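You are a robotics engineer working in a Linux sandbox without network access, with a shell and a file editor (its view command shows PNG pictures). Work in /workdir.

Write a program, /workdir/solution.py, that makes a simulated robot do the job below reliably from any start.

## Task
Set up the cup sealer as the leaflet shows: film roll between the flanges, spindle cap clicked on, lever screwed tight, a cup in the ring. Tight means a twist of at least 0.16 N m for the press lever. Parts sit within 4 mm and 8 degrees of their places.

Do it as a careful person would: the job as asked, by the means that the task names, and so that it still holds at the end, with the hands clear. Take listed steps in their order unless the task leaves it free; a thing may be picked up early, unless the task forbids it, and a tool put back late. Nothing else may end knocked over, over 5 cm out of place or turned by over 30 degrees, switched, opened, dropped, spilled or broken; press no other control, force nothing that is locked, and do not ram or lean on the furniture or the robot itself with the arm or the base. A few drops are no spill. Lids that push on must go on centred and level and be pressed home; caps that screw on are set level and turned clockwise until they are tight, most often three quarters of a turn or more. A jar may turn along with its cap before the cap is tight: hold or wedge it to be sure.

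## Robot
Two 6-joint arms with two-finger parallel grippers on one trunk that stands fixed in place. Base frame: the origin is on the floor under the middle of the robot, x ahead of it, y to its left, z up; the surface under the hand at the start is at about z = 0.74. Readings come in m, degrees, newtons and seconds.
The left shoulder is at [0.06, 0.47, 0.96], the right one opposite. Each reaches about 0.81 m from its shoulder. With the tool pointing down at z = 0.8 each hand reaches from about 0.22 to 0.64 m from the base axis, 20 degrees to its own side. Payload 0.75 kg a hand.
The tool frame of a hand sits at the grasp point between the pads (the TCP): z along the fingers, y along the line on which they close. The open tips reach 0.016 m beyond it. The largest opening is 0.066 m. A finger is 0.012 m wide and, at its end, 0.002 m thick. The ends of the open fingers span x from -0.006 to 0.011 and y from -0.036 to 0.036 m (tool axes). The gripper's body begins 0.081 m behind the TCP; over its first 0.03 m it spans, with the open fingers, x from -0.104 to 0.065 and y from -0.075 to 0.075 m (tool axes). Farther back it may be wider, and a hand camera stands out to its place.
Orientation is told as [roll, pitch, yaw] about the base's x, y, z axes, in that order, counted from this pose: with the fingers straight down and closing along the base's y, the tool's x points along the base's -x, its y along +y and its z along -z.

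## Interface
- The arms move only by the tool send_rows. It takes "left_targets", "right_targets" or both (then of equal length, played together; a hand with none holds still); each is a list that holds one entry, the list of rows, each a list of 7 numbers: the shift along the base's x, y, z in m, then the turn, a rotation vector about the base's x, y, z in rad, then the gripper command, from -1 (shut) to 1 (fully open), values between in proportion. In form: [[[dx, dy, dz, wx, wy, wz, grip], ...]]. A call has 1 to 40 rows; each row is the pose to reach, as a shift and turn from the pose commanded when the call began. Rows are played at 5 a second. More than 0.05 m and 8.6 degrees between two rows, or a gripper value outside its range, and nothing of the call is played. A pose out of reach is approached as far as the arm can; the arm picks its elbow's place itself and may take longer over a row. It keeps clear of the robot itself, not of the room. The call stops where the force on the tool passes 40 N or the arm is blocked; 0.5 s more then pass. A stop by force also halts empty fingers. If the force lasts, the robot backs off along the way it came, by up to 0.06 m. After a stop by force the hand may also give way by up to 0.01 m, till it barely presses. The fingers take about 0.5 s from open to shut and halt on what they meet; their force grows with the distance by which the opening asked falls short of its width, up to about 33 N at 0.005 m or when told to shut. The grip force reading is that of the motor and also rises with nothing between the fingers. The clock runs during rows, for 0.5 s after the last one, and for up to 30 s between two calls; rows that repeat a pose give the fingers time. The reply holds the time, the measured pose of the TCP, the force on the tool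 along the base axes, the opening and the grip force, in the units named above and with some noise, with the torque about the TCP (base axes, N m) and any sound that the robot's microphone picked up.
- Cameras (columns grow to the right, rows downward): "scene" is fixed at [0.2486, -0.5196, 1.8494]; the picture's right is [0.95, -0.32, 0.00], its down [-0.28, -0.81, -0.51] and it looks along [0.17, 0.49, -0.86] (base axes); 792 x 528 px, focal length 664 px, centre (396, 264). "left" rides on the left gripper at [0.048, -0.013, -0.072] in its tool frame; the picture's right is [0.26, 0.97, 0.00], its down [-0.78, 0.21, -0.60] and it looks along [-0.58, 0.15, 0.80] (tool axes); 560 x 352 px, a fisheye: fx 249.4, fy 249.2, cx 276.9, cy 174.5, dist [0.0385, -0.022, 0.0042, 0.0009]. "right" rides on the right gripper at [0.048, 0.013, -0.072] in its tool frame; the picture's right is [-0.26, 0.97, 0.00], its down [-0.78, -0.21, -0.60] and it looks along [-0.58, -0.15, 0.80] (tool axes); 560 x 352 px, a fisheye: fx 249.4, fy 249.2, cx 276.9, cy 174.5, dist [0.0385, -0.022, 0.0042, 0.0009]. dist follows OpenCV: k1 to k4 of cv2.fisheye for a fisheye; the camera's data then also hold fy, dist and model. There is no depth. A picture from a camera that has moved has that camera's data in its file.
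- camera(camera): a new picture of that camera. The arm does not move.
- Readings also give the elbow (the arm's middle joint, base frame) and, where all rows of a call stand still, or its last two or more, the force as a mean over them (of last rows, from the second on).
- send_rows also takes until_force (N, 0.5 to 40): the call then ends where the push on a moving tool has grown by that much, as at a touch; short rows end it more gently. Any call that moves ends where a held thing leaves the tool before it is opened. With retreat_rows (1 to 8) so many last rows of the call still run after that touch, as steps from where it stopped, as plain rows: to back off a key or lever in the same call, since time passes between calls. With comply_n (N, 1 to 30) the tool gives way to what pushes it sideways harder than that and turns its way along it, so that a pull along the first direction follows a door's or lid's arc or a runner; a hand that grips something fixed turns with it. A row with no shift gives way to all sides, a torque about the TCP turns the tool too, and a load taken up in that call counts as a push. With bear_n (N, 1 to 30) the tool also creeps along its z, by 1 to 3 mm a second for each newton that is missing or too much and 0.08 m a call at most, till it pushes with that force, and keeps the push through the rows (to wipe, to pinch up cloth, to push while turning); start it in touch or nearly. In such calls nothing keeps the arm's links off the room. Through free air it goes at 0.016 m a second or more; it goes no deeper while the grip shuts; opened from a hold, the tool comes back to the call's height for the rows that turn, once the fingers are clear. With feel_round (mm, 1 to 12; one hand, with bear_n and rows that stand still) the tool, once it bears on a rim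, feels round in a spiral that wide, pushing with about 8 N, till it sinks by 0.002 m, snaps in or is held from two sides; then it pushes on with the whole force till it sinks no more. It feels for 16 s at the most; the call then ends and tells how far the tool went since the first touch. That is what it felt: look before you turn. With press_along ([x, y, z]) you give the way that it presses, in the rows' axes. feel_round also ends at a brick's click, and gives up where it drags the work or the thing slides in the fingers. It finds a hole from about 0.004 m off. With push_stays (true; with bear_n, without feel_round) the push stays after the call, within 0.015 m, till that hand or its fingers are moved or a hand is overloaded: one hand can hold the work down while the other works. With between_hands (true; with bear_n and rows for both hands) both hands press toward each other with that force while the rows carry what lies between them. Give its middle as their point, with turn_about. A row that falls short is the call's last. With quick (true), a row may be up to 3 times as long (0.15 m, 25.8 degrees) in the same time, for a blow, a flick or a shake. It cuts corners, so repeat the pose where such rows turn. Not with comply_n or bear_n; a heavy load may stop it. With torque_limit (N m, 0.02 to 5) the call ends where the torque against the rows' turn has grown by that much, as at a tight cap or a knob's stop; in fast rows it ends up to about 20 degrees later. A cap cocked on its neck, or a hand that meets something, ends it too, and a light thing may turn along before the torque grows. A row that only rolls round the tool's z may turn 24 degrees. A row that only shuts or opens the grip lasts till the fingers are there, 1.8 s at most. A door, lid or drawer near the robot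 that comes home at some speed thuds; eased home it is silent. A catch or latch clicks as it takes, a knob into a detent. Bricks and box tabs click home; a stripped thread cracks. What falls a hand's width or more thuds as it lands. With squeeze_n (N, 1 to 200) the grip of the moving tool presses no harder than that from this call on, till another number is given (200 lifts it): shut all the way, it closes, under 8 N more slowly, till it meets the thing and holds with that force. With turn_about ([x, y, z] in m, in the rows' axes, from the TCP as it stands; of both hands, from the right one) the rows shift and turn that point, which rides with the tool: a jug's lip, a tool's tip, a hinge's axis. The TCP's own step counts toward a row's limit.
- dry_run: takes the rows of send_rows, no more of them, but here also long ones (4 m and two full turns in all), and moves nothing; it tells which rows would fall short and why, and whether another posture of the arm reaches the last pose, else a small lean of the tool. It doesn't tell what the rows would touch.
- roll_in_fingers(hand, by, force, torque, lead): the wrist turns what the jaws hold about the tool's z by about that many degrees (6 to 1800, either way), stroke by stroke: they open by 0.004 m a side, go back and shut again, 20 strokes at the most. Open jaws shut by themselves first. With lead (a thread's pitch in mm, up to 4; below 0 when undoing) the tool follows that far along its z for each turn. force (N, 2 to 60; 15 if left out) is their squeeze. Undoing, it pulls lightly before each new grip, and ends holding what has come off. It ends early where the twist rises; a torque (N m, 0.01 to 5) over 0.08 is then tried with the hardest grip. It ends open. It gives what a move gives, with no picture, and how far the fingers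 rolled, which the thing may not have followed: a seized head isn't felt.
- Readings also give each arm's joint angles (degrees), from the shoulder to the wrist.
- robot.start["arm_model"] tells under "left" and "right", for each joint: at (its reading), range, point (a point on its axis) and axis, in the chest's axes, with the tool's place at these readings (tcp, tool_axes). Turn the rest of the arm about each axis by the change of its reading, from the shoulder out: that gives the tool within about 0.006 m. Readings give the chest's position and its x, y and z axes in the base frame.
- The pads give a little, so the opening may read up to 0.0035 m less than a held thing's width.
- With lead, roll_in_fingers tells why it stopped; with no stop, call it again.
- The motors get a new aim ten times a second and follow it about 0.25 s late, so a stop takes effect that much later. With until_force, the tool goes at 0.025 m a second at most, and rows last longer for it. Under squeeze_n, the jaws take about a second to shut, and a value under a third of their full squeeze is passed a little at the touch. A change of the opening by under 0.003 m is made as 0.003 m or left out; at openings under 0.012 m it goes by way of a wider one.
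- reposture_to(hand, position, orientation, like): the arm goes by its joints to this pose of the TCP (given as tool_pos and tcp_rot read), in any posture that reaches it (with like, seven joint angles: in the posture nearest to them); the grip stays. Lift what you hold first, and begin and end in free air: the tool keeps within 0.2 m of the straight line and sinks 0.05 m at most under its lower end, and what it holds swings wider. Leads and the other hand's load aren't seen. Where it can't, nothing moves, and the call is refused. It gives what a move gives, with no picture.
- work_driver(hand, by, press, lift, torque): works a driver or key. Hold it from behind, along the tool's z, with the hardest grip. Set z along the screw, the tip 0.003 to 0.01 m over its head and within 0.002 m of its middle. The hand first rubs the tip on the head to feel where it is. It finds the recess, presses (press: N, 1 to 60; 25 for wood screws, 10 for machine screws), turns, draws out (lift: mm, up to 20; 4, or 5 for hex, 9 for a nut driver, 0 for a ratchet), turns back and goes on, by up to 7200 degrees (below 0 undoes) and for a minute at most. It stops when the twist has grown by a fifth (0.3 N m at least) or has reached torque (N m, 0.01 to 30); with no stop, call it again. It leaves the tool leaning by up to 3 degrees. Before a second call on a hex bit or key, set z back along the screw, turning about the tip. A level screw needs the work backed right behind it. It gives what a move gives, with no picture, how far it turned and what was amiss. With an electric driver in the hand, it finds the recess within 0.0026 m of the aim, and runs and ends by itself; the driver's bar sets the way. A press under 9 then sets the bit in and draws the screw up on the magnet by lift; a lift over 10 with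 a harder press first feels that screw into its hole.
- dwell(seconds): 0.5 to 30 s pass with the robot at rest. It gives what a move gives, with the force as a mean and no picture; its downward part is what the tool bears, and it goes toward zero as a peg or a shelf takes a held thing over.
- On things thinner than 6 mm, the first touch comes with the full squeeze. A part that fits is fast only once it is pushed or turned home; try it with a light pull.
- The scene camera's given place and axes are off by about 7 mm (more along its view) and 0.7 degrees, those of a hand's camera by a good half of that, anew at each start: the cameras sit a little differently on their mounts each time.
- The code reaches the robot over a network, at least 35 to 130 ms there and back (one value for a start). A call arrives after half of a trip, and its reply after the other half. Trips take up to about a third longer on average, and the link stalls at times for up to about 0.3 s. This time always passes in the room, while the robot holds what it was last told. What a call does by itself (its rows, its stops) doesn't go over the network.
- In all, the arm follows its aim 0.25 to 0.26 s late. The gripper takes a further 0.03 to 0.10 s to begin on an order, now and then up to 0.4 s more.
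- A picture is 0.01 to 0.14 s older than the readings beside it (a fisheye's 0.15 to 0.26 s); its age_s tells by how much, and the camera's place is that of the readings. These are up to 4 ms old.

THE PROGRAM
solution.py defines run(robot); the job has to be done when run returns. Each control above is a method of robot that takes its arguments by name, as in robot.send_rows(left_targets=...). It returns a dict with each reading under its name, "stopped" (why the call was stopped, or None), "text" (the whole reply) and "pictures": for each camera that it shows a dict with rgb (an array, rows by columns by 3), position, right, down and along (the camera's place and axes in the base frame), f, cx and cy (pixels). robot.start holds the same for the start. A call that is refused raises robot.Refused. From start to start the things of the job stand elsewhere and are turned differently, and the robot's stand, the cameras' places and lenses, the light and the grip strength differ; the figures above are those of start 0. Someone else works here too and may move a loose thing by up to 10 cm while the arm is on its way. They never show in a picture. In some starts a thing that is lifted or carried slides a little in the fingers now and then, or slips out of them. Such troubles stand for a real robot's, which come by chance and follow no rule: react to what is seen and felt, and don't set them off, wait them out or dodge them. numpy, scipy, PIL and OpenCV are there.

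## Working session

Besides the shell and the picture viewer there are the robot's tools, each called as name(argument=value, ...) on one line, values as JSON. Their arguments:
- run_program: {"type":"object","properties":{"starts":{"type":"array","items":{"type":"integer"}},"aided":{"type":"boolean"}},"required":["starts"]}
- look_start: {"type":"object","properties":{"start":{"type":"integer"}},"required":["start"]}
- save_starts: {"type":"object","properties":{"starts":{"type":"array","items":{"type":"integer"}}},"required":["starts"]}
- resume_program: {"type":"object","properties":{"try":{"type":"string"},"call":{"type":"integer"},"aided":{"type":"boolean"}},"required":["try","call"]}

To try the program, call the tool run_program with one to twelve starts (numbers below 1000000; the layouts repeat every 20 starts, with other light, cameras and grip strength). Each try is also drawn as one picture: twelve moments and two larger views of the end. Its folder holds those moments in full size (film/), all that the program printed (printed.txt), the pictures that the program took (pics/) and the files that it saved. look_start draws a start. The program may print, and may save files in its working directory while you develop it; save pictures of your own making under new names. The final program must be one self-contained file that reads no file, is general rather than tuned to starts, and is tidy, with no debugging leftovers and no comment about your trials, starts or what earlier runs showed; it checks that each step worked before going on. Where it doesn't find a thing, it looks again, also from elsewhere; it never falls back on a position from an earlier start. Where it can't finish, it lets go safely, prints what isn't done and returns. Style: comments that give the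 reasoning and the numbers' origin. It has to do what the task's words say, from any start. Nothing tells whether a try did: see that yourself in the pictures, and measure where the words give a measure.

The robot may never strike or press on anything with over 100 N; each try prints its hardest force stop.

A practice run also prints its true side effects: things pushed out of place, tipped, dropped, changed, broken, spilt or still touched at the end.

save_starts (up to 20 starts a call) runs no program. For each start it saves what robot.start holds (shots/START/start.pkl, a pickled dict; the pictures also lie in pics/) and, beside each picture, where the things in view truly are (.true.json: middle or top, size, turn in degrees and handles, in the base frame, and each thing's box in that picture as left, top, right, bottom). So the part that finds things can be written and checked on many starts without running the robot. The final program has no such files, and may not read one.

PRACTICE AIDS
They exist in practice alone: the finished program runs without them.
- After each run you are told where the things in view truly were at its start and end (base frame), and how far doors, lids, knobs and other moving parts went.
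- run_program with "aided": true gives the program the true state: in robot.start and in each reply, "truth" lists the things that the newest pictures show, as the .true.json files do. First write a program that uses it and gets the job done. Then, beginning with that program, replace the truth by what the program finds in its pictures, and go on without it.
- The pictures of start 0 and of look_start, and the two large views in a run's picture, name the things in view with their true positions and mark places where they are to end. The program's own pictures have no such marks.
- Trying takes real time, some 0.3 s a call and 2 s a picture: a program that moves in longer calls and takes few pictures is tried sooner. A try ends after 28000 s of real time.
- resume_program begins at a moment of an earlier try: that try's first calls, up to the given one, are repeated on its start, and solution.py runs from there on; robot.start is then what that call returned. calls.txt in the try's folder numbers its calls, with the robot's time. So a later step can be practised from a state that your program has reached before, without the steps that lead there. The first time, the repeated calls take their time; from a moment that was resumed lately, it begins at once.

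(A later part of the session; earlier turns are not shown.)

View /workdir/tmp/v.png

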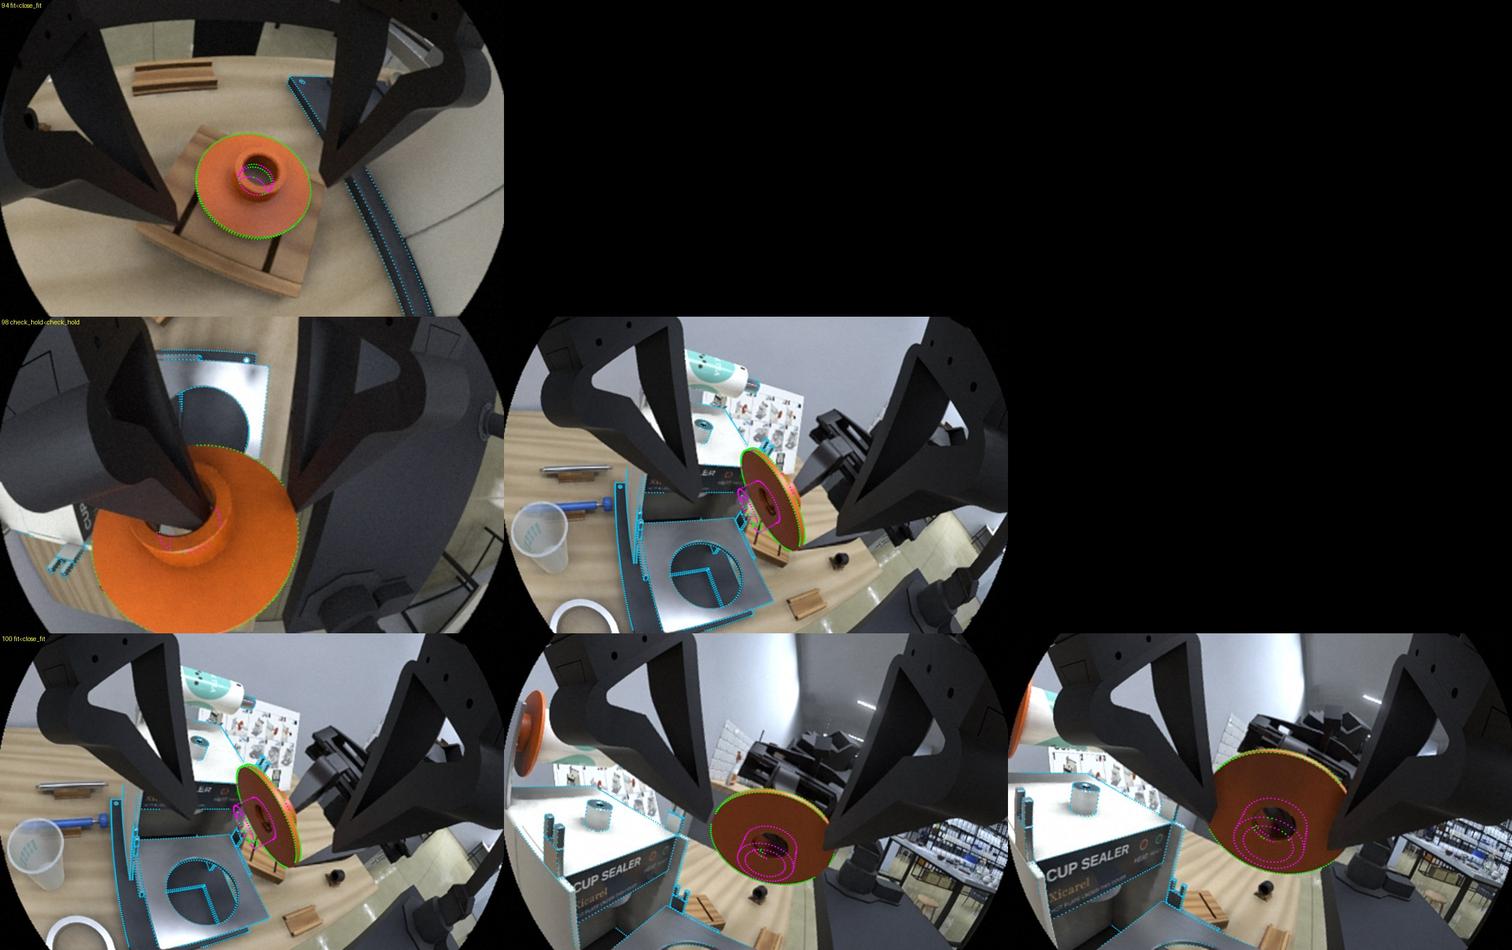

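```bash
cd /workdir && cat src/b_shape.py src/f_room.py
```

```text
# ---------------------------------------------------------------- edge models

class Shape:
    """A rigid thing as its edges and as the solids that hide them. Built in mm, kept in m."""

    def __init__(self, spacing=3.0, clear=False):
        self.spacing, self.clear = spacing, clear  # a clear thing shows its own far edges
        self.tags = []
        self.points, self.tangents = np.zeros((0, 3)), np.zeros((0, 3))
        self.lengths, self.owners = np.zeros(0), np.zeros(0, int)
        self.cones, self.solids = [], []

    def _tag(self, tag):
        if tag not in self.tags:
            self.tags.append(tag)
        return self.tags.index(tag)

    def _count(self, length):
        return max(2, int(round(length / self.spacing)))

    def _add(self, points, tangents, length, tag):
        n = len(points)
        self.points = np.r_[self.points, points * MM]
        self.tangents = np.r_[self.tangents, tangents]
        self.lengths = np.r_[self.lengths, np.full(n, length * MM / n)]
        self.owners = np.r_[self.owners, np.full(n, self._tag(tag))]

    def line(self, *corners, tag=""):
        for a, b in zip(np.array(corners[:-1], float), np.array(corners[1:], float)):
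            n = self._count(norm(b - a))
            along = (np.arange(n)[:, None] + 0.5) / n
            self._add(a + (b - a) * along, np.tile(unit(b - a), (n, 1)), norm(b - a), tag)
        return self

    def circle(self, centre, radius, axis=2, tag=""):
        n = max(8, self._count(2 * math.pi * radius))
        a = np.arange(n)[:, None] * 2 * math.pi / n
        u, v = np.eye(3)[(axis + 1) % 3], np.eye(3)[(axis + 2) % 3]
        self._add(np.array(centre) + radius * (np.cos(a) * u + np.sin(a) * v),
                  np.cos(a) * v - np.sin(a) * u, 2 * math.pi * radius, tag)
        return self

    def box(self, xs, ys, zs, tag="", edges=True, bore=None):
        """A box; bore = (x, y, radius) is a hole through it along z."""
        if edges:
            for z in zs:
                self.line(*[(xs[i], ys[j], z) for i, j in ((0, 0), (0, 1), (1, 1), (1, 0), (0, 0))], tag=tag)
            for x in xs:
                for y in ys:
                    self.line((x, y, zs[0]), (x, y, zs[1]), tag=tag)
        ends = np.sort(np.array([xs, ys, zs], float), axis=1) * MM
        self.solids.append((ends[:, 0], ends[:, 1], 2, None, None if bore is None else np.array(bore) * MM))
        return self

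    def tube(self, ends, radius, bore=0.0, at=(0, 0), axis=2, tag="", rims=(0, 1), solid=True):
        """A cylinder, or with two radii a cone, along an axis; at gives the other two coordinates."""
        radii = np.broadcast_to(np.array(radius, float), 2)
        centres = np.array([np.insert(np.array(at, float), axis, e) for e in ends])
        for i in rims:
            self.circle(centres[i], radii[i], axis, tag)
            if bore:
                self.circle(centres[i], bore, axis, tag)
        self.cones.append((centres * MM, radii * MM, self._count(abs(ends[1] - ends[0])), self._tag(tag)))
        return self.ring(ends, radii.min(), bore, at, axis) if solid else self

    def ring(self, ends, radius, bore=0.0, at=(0, 0), axis=2):
        """A round solid without edges."""
        low, high = (np.insert(np.add(at, side * radius), axis, end) * MM for side, end in zip((-1.0, 1.0), sorted(ends)))
        self.solids.append((low, high, axis, np.r_[at, radius] * MM, np.r_[at, bore] * MM if bore else None))
        return self

    def edges(self, eye):
        """Edge points, tangents, lengths and tags, with the outlines of round parts as seen from eye."""
        parts = [(self.points, self.tangents, self.lengths, self.owners)]
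        for centres, radii, n, tag in self.cones:
            length = norm(centres[1] - centres[0])
            axis = (centres[1] - centres[0]) / length
            height = (eye - centres[0]) @ axis
            out = eye - centres[0] - height * axis
            cos = (radii[0] + (radii[1] - radii[0]) * height / length) / max(norm(out), 1e-9)
            if abs(cos) < 0.97:
                out = unit(out)
                along = (np.arange(n)[:, None] + 0.5) / n
                for side in (-1, 1):
                    radial = cos * out + side * math.sqrt(1 - cos * cos) * np.cross(axis, out)
                    a, b = centres + radii[:, None] * radial
                    parts.append((a + (b - a) * along, np.tile(unit(b - a), (n, 1)),
                                  np.full(n, length / n), np.full(n, tag)))
        return [np.concatenate(c) for c in zip(*parts)]

    def hides(self, eye, points, margin=-0.4 * MM):
        """Which points have a solid between them and the eye. The solids grow by margin."""
        d = points - eye
        d[np.abs(d) < 1e-9] = 1e-9
        hidden = np.zeros(len(points), bool)
        if not self.solids:
            return hidden
        near = np.flatnonzero(np.less(*_through_box(eye, d, *self.bounds, margin)))
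        for low, high, axis, outer, bore in self.solids if len(near) else []:
            enter, leave = _through_box(eye, d[near], low, high, margin)
            crossed = (enter < leave) & ~hidden[near]
            if not crossed.any():
                continue
            k, enter, leave = near[crossed], enter[crossed], leave[crossed]
            plane = [i for i in range(3) if i != axis]
            if outer is not None:
                a, b = _through_circle(eye[plane] - outer[:2], d[k][:, plane], outer[2] + margin)
                enter, leave = np.maximum(enter, a), np.minimum(leave, b)
            hit = enter < leave
            if bore is not None:
                a, b = _through_circle(eye[plane] - bore[:2], d[k][:, plane], bore[2] - margin)
                hit &= (enter < a) | (leave > b)
            hidden[k] = hit
        return hidden

    def distance(self, points):
        """The distance of points from the solids; below zero inside them."""
        nearest = np.full(len(points), 9.0)
        for low, high, axis, outer, bore in self.solids:
            out = np.maximum(low - points, points - high)
            plane = [i for i in range(3) if i != axis]
            if outer is not None:
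                out[:, plane[0]] = np.linalg.norm(points[:, plane] - outer[:2], axis=1) - outer[2]
                out[:, plane[1]] = -9.0
            if bore is not None:
                out[:, plane[0]] = np.maximum(out[:, plane[0]],
                                              bore[2] - np.linalg.norm(points[:, plane] - bore[:2], axis=1))
            nearest = np.minimum(nearest, np.linalg.norm(np.maximum(out, 0), axis=1) + np.minimum(out.max(1), 0))
        return nearest

    def bounds(self):
        return np.min([s[0] for s in self.solids], axis=0), np.max([s[1] for s in self.solids], axis=0)

    def balls(self):
        """Balls (x, y, z, radius) that stand for the shape while it is carried."""
        balls = [np.c_[self.points, np.zeros(len(self.points))][::max(1, len(self.points) // 40)]]
        for centres, radii, _, _ in self.cones:
            count = int(norm(centres[1] - centres[0]) / max(radii.min(), 15 * MM))
            if count > 1:
                balls.append(np.linspace(*np.c_[centres, radii], count + 2)[1:-1])
        return np.concatenate(balls)


def _through_box(origin, d, low, high, margin):
    """Where the segments from origin to origin + d enter and leave a box."""
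    a, b = ((low - margin - origin) / d).T, ((high + margin - origin) / d).T
    first, last = np.minimum(a, b), np.maximum(a, b)
    return (np.maximum(np.maximum(first[0], first[1]), np.maximum(first[2], 0)),
            np.minimum(np.minimum(last[0], last[1]), np.minimum(last[2], 1)))


def _through_circle(origin, d, radius):
    """Where rays enter and leave a circle about zero; an empty span for those that miss it."""
    a, b = (d * d).sum(1), d @ origin
    disc = b * b - a * (origin @ origin - radius * radius)
    root = np.sqrt(np.maximum(disc, 0))
    return np.where(disc > 0, (-b - root) / a, 9.0), np.where(disc > 0, (-b + root) / a, -9.0)


# ---------------------------------------------------------------- keeping clear

class Trouble(Exception):
    """A step that went wrong; the message says how."""


class NoPath(Trouble):
    """A posture that can't be reached without touching something."""


class Room:
    """What is known to stand where, and paths that keep clear of it."""

    def __init__(self):
        self.things = {"furniture": (FURNITURE, np.eye(4))}
        self.floor = TABLE  # nothing may go below this height
        self.own = {side: () for side in SENSE}  # the names of each arm's own links and load
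        self.lots = np.random.default_rng(1)

    def gaps(self, side, Q, balls, ignore=()):
        return self.all_gaps(side, Q, balls, ignore).min(1)

    def all_gaps(self, side, Q, balls, ignore=()):
        """For each posture, how far the things are from each ball that rides on the tool and from five along the forearm."""
        T, elbows = forward_many(side, np.atleast_2d(Q))
        wrists = T[:, :3, 3] - HAND * T[:, :3, 2]
        forearm = elbows[:, None] + (wrists - elbows)[:, None] * np.linspace(0.25, 0.85, 5)[:, None]
        centres = np.concatenate([balls[:, :3] @ T[:, :3, :3].transpose(0, 2, 1) + T[:, None, :3, 3], forearm], axis=1)
        radii = np.r_[balls[:, 3], [0.04] * 5]
        return self.distance(centres.reshape(-1, 3), (*ignore, *self.own[side])).reshape(len(T), -1) - radii

    def distance(self, points, ignore=(), floor=None):
        """The distance of points from the things and the floor, as far as it is under 0.08 m."""
        nearest = np.minimum(points[:, 2] - (self.floor if floor is None else floor), 0.08)
        for name, (shape, T) in self.things.items():
            if name not in ignore:
                local = apply(inv(T), points)
                k = np.flatnonzero(np.maximum(shape.bounds[0] - local, local - shape.bounds[1]).max(1) < nearest.clip(0))
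                if len(k):
                    nearest[k] = np.minimum(nearest[k], shape.distance(local[k]))
        return nearest

    def hidden(self, eye, points, ignore=()):
        hidden = np.zeros(len(points), bool)
        for name, (shape, T) in self.things.items():
            if name not in ignore:
                hidden |= shape.hides(apply(inv(T), eye), apply(inv(T), points))
        return hidden

    def route(self, side, start, goal, balls, margin):
        """Postures from start to goal, joined by straight lines in joint space that keep the margin, or None.

        What is closer to something at an end only has to draw away from it. Trees of free
        lines grow from both ends toward postures drawn by lot until they meet; corners are cut afterwards."""
        ends = np.array([start, goal])
        end_gaps, end_tools = self.all_gaps(side, ends, balls), forward_many(side, ends)[0]
        end_gaps = np.minimum(end_gaps - 0.002, 0.6 * end_gaps)

        def reach(a, b):
            """The last free posture on the line from a to b."""
            Q = np.linspace(a, b, int(effort(a - b) / (0.4 * margin + 0.005)) + 3)
            for first in range(0, len(Q), 12):
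                part = Q[first:first + 12]
                away = np.linalg.norm(forward_many(side, part)[0][:, None, :3, 3] - end_tools[:, :3, 3], axis=2)
                free = (self.all_gaps(side, part, balls) > np.minimum(margin, (end_gaps + 4 * margin * away[..., None]).min(1))).all(1)
                if not free.all():
                    return Q[max(first + free.argmin() - 1, 0)]
            return b

        def grow(tree, target):
            branch = tree[effort(np.array([branch[-1] for branch in tree]) - target).argmin()]
            tree.append(branch + [reach(branch[-1], target)])
            return tree[-1]

        if reach(start, goal) is goal:
            return [start, goal]
        # The gaps run along the table's edge and upward, so the trees begin with straight runs in these ways.
        trees, paths = ([[start]], [[goal]]), []
        for tree, tool in zip(trees, end_tools):
            for way in (EY, -EY, EZ, -tool[:3, 2]):
                branch = tree[0]
                for q in inverse(side, shifts(np.outer((0.05, 0.1, 0.17, 0.25), way)) @ tool):
                    if slack(q) < -3 * DEG or effort(q - branch[-1]) > 0.25 or reach(branch[-1], q) is not q:
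                        break
                    branch = branch + [q]
                    tree.append(branch)
        # The lots lie about the straight way but higher, or a step from a branch. The elbow stays well bent.
        vias = (start + (goal - start) * self.lots.uniform(-0.2, 1.2, (160, 1)).clip(0, 1)
                + self.lots.normal((0, -0.7, 0, 0, 0, 0), 1, (160, 6)) * self.lots.uniform(0.05, 0.5, (160, 1)))
        tips = forward_many(side, self.lots.choice([branch[-1] for tree in trees for branch in tree], 160))[0]
        vias = self.lots.permutation(np.r_[vias, inverse(side, shifts(self.lots.normal((0, 0, 0.06), 0.06, (160, 3))) @ tips)])
        vias = vias[(slack(vias) > -3 * DEG) & (vias[:, 2] > min(WELL_BENT, start[2], goal[2]))]
        for k, via in enumerate(vias[self.gaps(side, vias, balls) > margin] if len(vias) else []):
            one = grow(trees[k % 2], via)
            two = grow(trees[1 - k % 2], one[-1])
            if two[-1] is one[-1]:
                path, corners = (one + two[-2::-1])[::-1 if k % 2 else 1], [0]
                while corners[-1] < len(path) - 1:
                    i = corners[-1]
                    corners.append(next(j for j in range(len(path) - 1, i, -1) if j == i + 1 or reach(path[i], path[j]) is path[j]))
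                paths.append([path[i] for i in corners])
                if len(paths) == 4:
                    break
        return min(paths, key=lambda path: (effort(np.diff(path, axis=0)) + 0.06).sum(), default=None)


def effort(change):
    """Roughly how far, in m, the hand travels for a change of posture."""
    return np.linalg.norm(change * (0.6, 0.6, 0.45, 0.2, 0.25, 0.15), axis=-1)
```

```bash
cd /workdir && cat src/e_models.py src/drops.py src/try2.py
```

```text
# ---------------------------------------------------------------- the things, measured in pictures (mm)

TABLE = 0.74

# The sealer's frame: origin under the middle of its base, x to its back, y to its left.
SEALER_RISE = 1.7  # of that origin over the table
SPINDLE_X, SPINDLE_Z, SPINDLE_TIP, SPINDLE_ROOT, SPINDLE_R = 129.8, 312.6, -107.4, 79.2, 11.7
HOLE_X, TRAY_TOP = -112.9, 135.0
BOSS_X, BOSS_TOP, BODY_TOP = 43.5, 265.1, 241.7
LOW_FORK, TOP_FORK = (-40.0, 157.4), (-4.4, 265.0)  # x and z of the floor of the slot
RAIL_FRONT, RAIL_BACK = -159.6, -62.4


def sealer_shape():
    s = Shape(4.0).box((-174, 174), (-109.5, 109.5), (0, 12.5), "base")
    front, back, inner, outer, top, face, brow = -29.6, 162.8, 79.2, 84.3, BODY_TOP, -14.3, 189.0
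    s.box((face, back), (-outer, outer), (brow, top), edges=False)
    s.box((66, back), (-outer, outer), (12.5, top), edges=False)
    s.line((face, -inner, brow), (face, inner, brow), (face, inner, top), (face, -inner, top), (face, -inner, brow),
           tag="body").line((back, -outer, top), (back, outer, top), tag="body")
    for side in (-1, 1):
        ys = (side * inner, side * outer)
        s.circle((-160, side * 97.4, 13.5), 3.8, tag="base").circle((160, side * 97.4, 13.5), 3.8, tag="base")
        s.box((front, back), ys, (12.5, top), edges=False)
        s.line(*[(x, ys[1], z) for x, z in ((front, 12.5), (back, 12.5), (back, top), (front, top), (front, 12.5))],
               tag="body")
        s.line(*[(x, ys[0], z) for x, z in ((66, 12.5), (front, 12.5), (front, top), (face, top))], tag="body")
        s.box((-104.2, front), ys, (119.9, TRAY_TOP), "guide")
        for (x, floor), foot in ((LOW_FORK, TRAY_TOP), (TOP_FORK, top)):
            s.box((x - 10.2, x + 10.2), ys, (foot, floor), "fork")
            for prong in (-1, 1):
                s.box((x + prong * 4.8, x + prong * 10.2), ys, (floor, floor + 15.2), "fork")
        s.box((RAIL_FRONT, RAIL_BACK), (side * 52.2, side * 55.2), (12.5, 17.8), "rail")
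    s.box((RAIL_BACK, RAIL_BACK + 3), (-55.2, 55.2), (12.5, 17.8), "rail")
    s.box((101.2, 159.1), (inner, outer), (top, 341.3), "plate")
    s.tube((SPINDLE_TIP, SPINDLE_ROOT), SPINDLE_R, at=(SPINDLE_X, SPINDLE_Z), axis=1, tag="spindle")
    s.tube((top, BOSS_TOP), 13.5, at=(BOSS_X, 0), tag="boss").circle((BOSS_X, 0, BOSS_TOP), 5.3, tag="socket")
    s.box((-178.4, -24.6), (-78.8, 78.8), (128, TRAY_TOP), "tray", bore=(HOLE_X, 0, 51))
    return s.circle((HOLE_X, 0, TRAY_TOP), 51, tag="hole").circle((HOLE_X, 0, 128), 51, tag="hole")


SEALER = sealer_shape()

# The parts. Round ones have their axis along z; upright ones have their origin in the middle of their foot.
FLANGE = Shape(2.0).tube((0, 4), 44.2, 13.2).tube((4, 20), 18.5, 13.2, rims=(1,)).circle((0, 0, 4), 18.5)
ROLL = Shape(2.5).tube((-65, 65), 28.8, 13)
CAP = Shape(1.5).tube((0, 26.4), 18.4).circle((0, 0, 26.4), 12.2, tag="mouth")
ROLLER = Shape(2.0).tube((-77, 77), 7.6).tube((-91, 91), 3.4)
WINDER = Shape(2.0).tube((-77, 77), 7.9).tube((-91, 91), 3.7).tube((-108.5, -90.5), 14.6)
RING = Shape(2.5).tube((8, 20), 56, 45, rims=(1,)).circle((0, 0, 8), 56).tube((0, 8), 49.5, 45, rims=(0,))
LEVER = (Shape(2.0).tube((0, 15), 4.6, rims=(0,)).tube((15, 126), 7.7, rims=(0,))
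         .tube((126, 132), (10, 14.7), rims=(0,)).tube((132, 194), 14.7, rims=()).tube((194, 200), (14.7, 10), rims=(1,)))
BLOCK = Shape(2.5).box((-35, 35), (-35, 35), (0, 50), bore=(0, 0, 8)).circle((0, 0, 50), 8)


def cup_shape():
    s = Shape(2.5, clear=True).tube((0, 102), (28.3, 45), rims=(0,), solid=False).ring((0, 2), 28.3)
    for low in range(0, 102, 17):
        outer = 28.3 + (45 - 28.3) * (low + 17) / 102
        s.ring((low, low + 17), outer, outer - 3.5)
    return s.ring((102, 104.5), 48, 44).circle((0, 0, 104), 48).circle((0, 0, 104.5), 44)


def pan_shape():
    s = Shape(2.5).box((-46, 46), (-49.5, 49.5), (0, 1.5), edges=False).box((-52.5, -50), (-24.5, 24.5), (0.5, 31.7), "tab")
    for side in (-1, 1):
        s.box((side * 46, side * 44), (-49.5, 49.5), (0, 15), edges=False)
        s.box((-46, 46), (side * 49.5, side * 47.5), (0, 15), edges=False)
        for x, y, z in ((46, 49.2, 15), (43.4, 46.5, 1.8), (46, 49.2, 0)):  # rim, floor and foot, short of the round corners
            s.line((side * x, 4 - y, z), (side * x, y - 4, z)).line((4 - x, side * y, z), (x - 4, side * y, z))
    return s


CUP, PAN = cup_shape(), pan_shape()


# The leaflet is an A3 sheet that leans back by 30 degrees; its frame's z runs up the sheet from the middle of its foot.
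LEAFLET = Shape(8.0).box((0, 0.5), (-211, 211), (0, 298))
LEAFLET_LEAN = pose(rot_y(30 * DEG))

# The table and the robot's platform with the two arms' feet, in the base frame.
FURNITURE = (Shape().box((190, 1500), (-1500, 1500), (600, TABLE / MM), edges=False)
             .box((-250, 180), (-595, 595), (790, 838), edges=False))
for _y in (-470, 470):
    FURNITURE.tube((838, 865), 105, at=(60, _y), rims=()).tube((865, 1010), 65, at=(60, _y), rims=())


TIP = 0.016  # the fingertips reach this far beyond the TCP
FINGER_BALLS = 28  # so many of the hand's balls, the first ones, are those of the fingers


def hand_balls(side, opening):
    """Balls (x, y, z, radius) that enclose the hand. All but those of the fingers include 4 mm to spare."""
    finger = np.array([(1, 1, 13, 2.5), (6, 1, 13, 2.5), (-2, 3.5, 5, 3.5), (8, 3.5, 5, 3.5), (-5, 6, -5, 4.7),
                       (9.5, 6, -5, 4.7), (-7.5, 9.5, -17, 7), (10.5, 9.5, -17, 7), (-10, 13.5, -33, 11),
                       (12, 13.5, -33, 11), (-12, 14.5, -50, 13), (18, 14.5, -50, 13), (-12, 14.5, -68, 13),
                       (14, 14.5, -68, 13)]) + (0, opening * 500, 0, 0)
    rail = [(x, y, -90, 18) for x in (-10, 6) for y in range(-63, 64, 21)]
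    motor = [(0, -12, -117, 30), (0, 12, -117, 30), (0, 0, -150, 36), (0, 0, -200, 46)]
    cameras = [(-82, -6, -112, 29), (-82, 6, -112, 29), (-48, 0, -120, 29),
               (52, 13 * SENSE[side], -80, 18), (40, 13 * SENSE[side], -97, 18)]
    return np.r_[finger, finger * (1, -1, 1, 1), rail, motor, cameras] * MM


def hand_shape(opening):
    """The hand as boxes: what it hides from the other hand's camera, and what the other arm has to keep clear of."""
    s, pad = Shape(), opening * 500
    for xs, ys, zs in (((-7, 12), (0, 6), (0, 16)), ((-14, 16), (0, 15), (-20, 0)), ((-25, 30), (2, 25), (-81, -20))):
        for side in (-1, 1):
            s.box(xs, side * (pad + np.array(ys)), zs, edges=False)
    return (s.box((-24, 20), (-77, 77), (-104, -76), edges=False).box((-107, 0), (-31, 31), (-140, -85), edges=False)
            .box((0, 66), (-28, 28), (-112, -66), edges=False).ring((-245, -100), 42))


LIMB = Shape().ring((-30, 300), 40)  # a forearm or an upper arm


def finger_shape(opening):
    """The three straight edges by which each open finger stands out in its own hand's picture."""
    s = Shape(2.0)
    for side in (-1, 1):
        s.line(*[(x, side * (y + opening * 500), z) for x, y, z in
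                 ((16.9, 20.0, -27.1), (8.5, 0.3, 16.0), (-1.3, -0.2, 14.7), (-22.5, 5.6, -45.1))])
    return s


# Two convex bodies that enclose a finger (x, distance from the pad, z): its point and its root.
FINGER_BODIES = (
    ((8.5, 0, 16), (-1.5, -0.3, 15), (8.5, 1.5, 16), (-1.5, 1.5, 15), (22, 3, -36), (19, 24, -35), (-25, 6, -52),
     (-25, 24, -52)),
    tuple((x, y, z) for x, z in ((19, -33), (28, -38), (30.5, -45), (28, -52), (25, -80), (-25, -80), (-25, -52))
          for y in (4.5, 24.5)))


def finger_mask(view, mount, opening):
    mask = np.zeros(view.usable.shape, np.uint8)
    share = np.linspace(0, 1, 7)[:, None, None, None]
    for side in (-1, 1):
        for body in FINGER_BODIES:
            corners = (np.array(body) + (0, opening * 500, 0)) * (1, side, 1) * MM
            points = apply(inv(mount), (corners[:, None] * share + corners[None] * (1 - share)).reshape(-1, 3))
            pixels = view.project(points[points[:, 2] > 0])
            cv2.fillConvexPoly(mask, cv2.convexHull(np.rint(pixels).astype(np.int32)), 1)
    return cv2.dilate(mask, np.ones((7, 7), np.uint8)) > 0



# ---- dev: drop every part once, at a random moment of its carry
VICTIMS=None; ATTEMPTS=4; RANGE=(7,10)
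class Drop: left={}; lots=None
_follow=Hand.follow
def follow(h,path,push=None,ease=True):
    p=h.held
    if p is not None and push is None and Drop.left.get(p.name,-1)>=0:
        if Drop.left[p.name]<len(path):
            k=Drop.left.pop(p.name); _follow(h,path[:k+1],None,False)
            say('DROP',p.name,p.middle*1000); h.set_grip(min(OPEN,h.opening+.02),4); h.set_grip(0.0,4)
            if not h.holds(): raise Stopped('injected drop')
            return _follow(h,path[k:],push,ease)
        Drop.left[p.name]-=len(path)
    return _follow(h,path,push,ease)
Hand.follow=follow
def run(robot):
    b=fresh(robot); lots=np.random.default_rng(int(abs(robot.start['left_tool_pos'][0]*1e4)+abs(robot.start['right_tool_pos'][1]*1e8)))
    skip=()
    for p in b.parts:
        if p.name in skip: p.done=p.fastened=True; continue
        if VICTIMS is None or p.name in VICTIMS: Drop.left[p.name]=int(lots.integers(*RANGE))
        try:
            while not p.done: b.install(b.left()[0])
        except Trouble as t:
            print('FAILED',t); b.clear_away()
            for q in b.parts[:b.parts.index(p)+1]:
                if not q.done: q.done=q.fastened=True
            if p in b.parts[:4]: skip=[q.name for q in b.parts[:4]]
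            if p.name=='ring': skip=['cup']
    b.clear_away()

def again(robot,path):
    b=restore(robot,path); b.whim=0
    for h in b.hands: h.note(robot.start); h.held=None; h.grip=round(h.opening,3); h.command=forward(h.side,h.aim(h.read)); h.adrift=True; h.announce()
    return b
def run(robot):
    b=again(robot,'045_start74/cap'); p=b.P['cap']; h=b.hands[0]
    p.origin=p.pose; b.record(p,b.calibration.sealer()@p.seat.short_by(0.003))
    h.grip=OPEN
    b.finish(p)
    for k in range(3):
        views=b.measure(h,p); h.clicked=False; b.poke(p,MM,views)
    for q in b.parts[:3]: q.done=True
    h.jarred=True; b.review()
```

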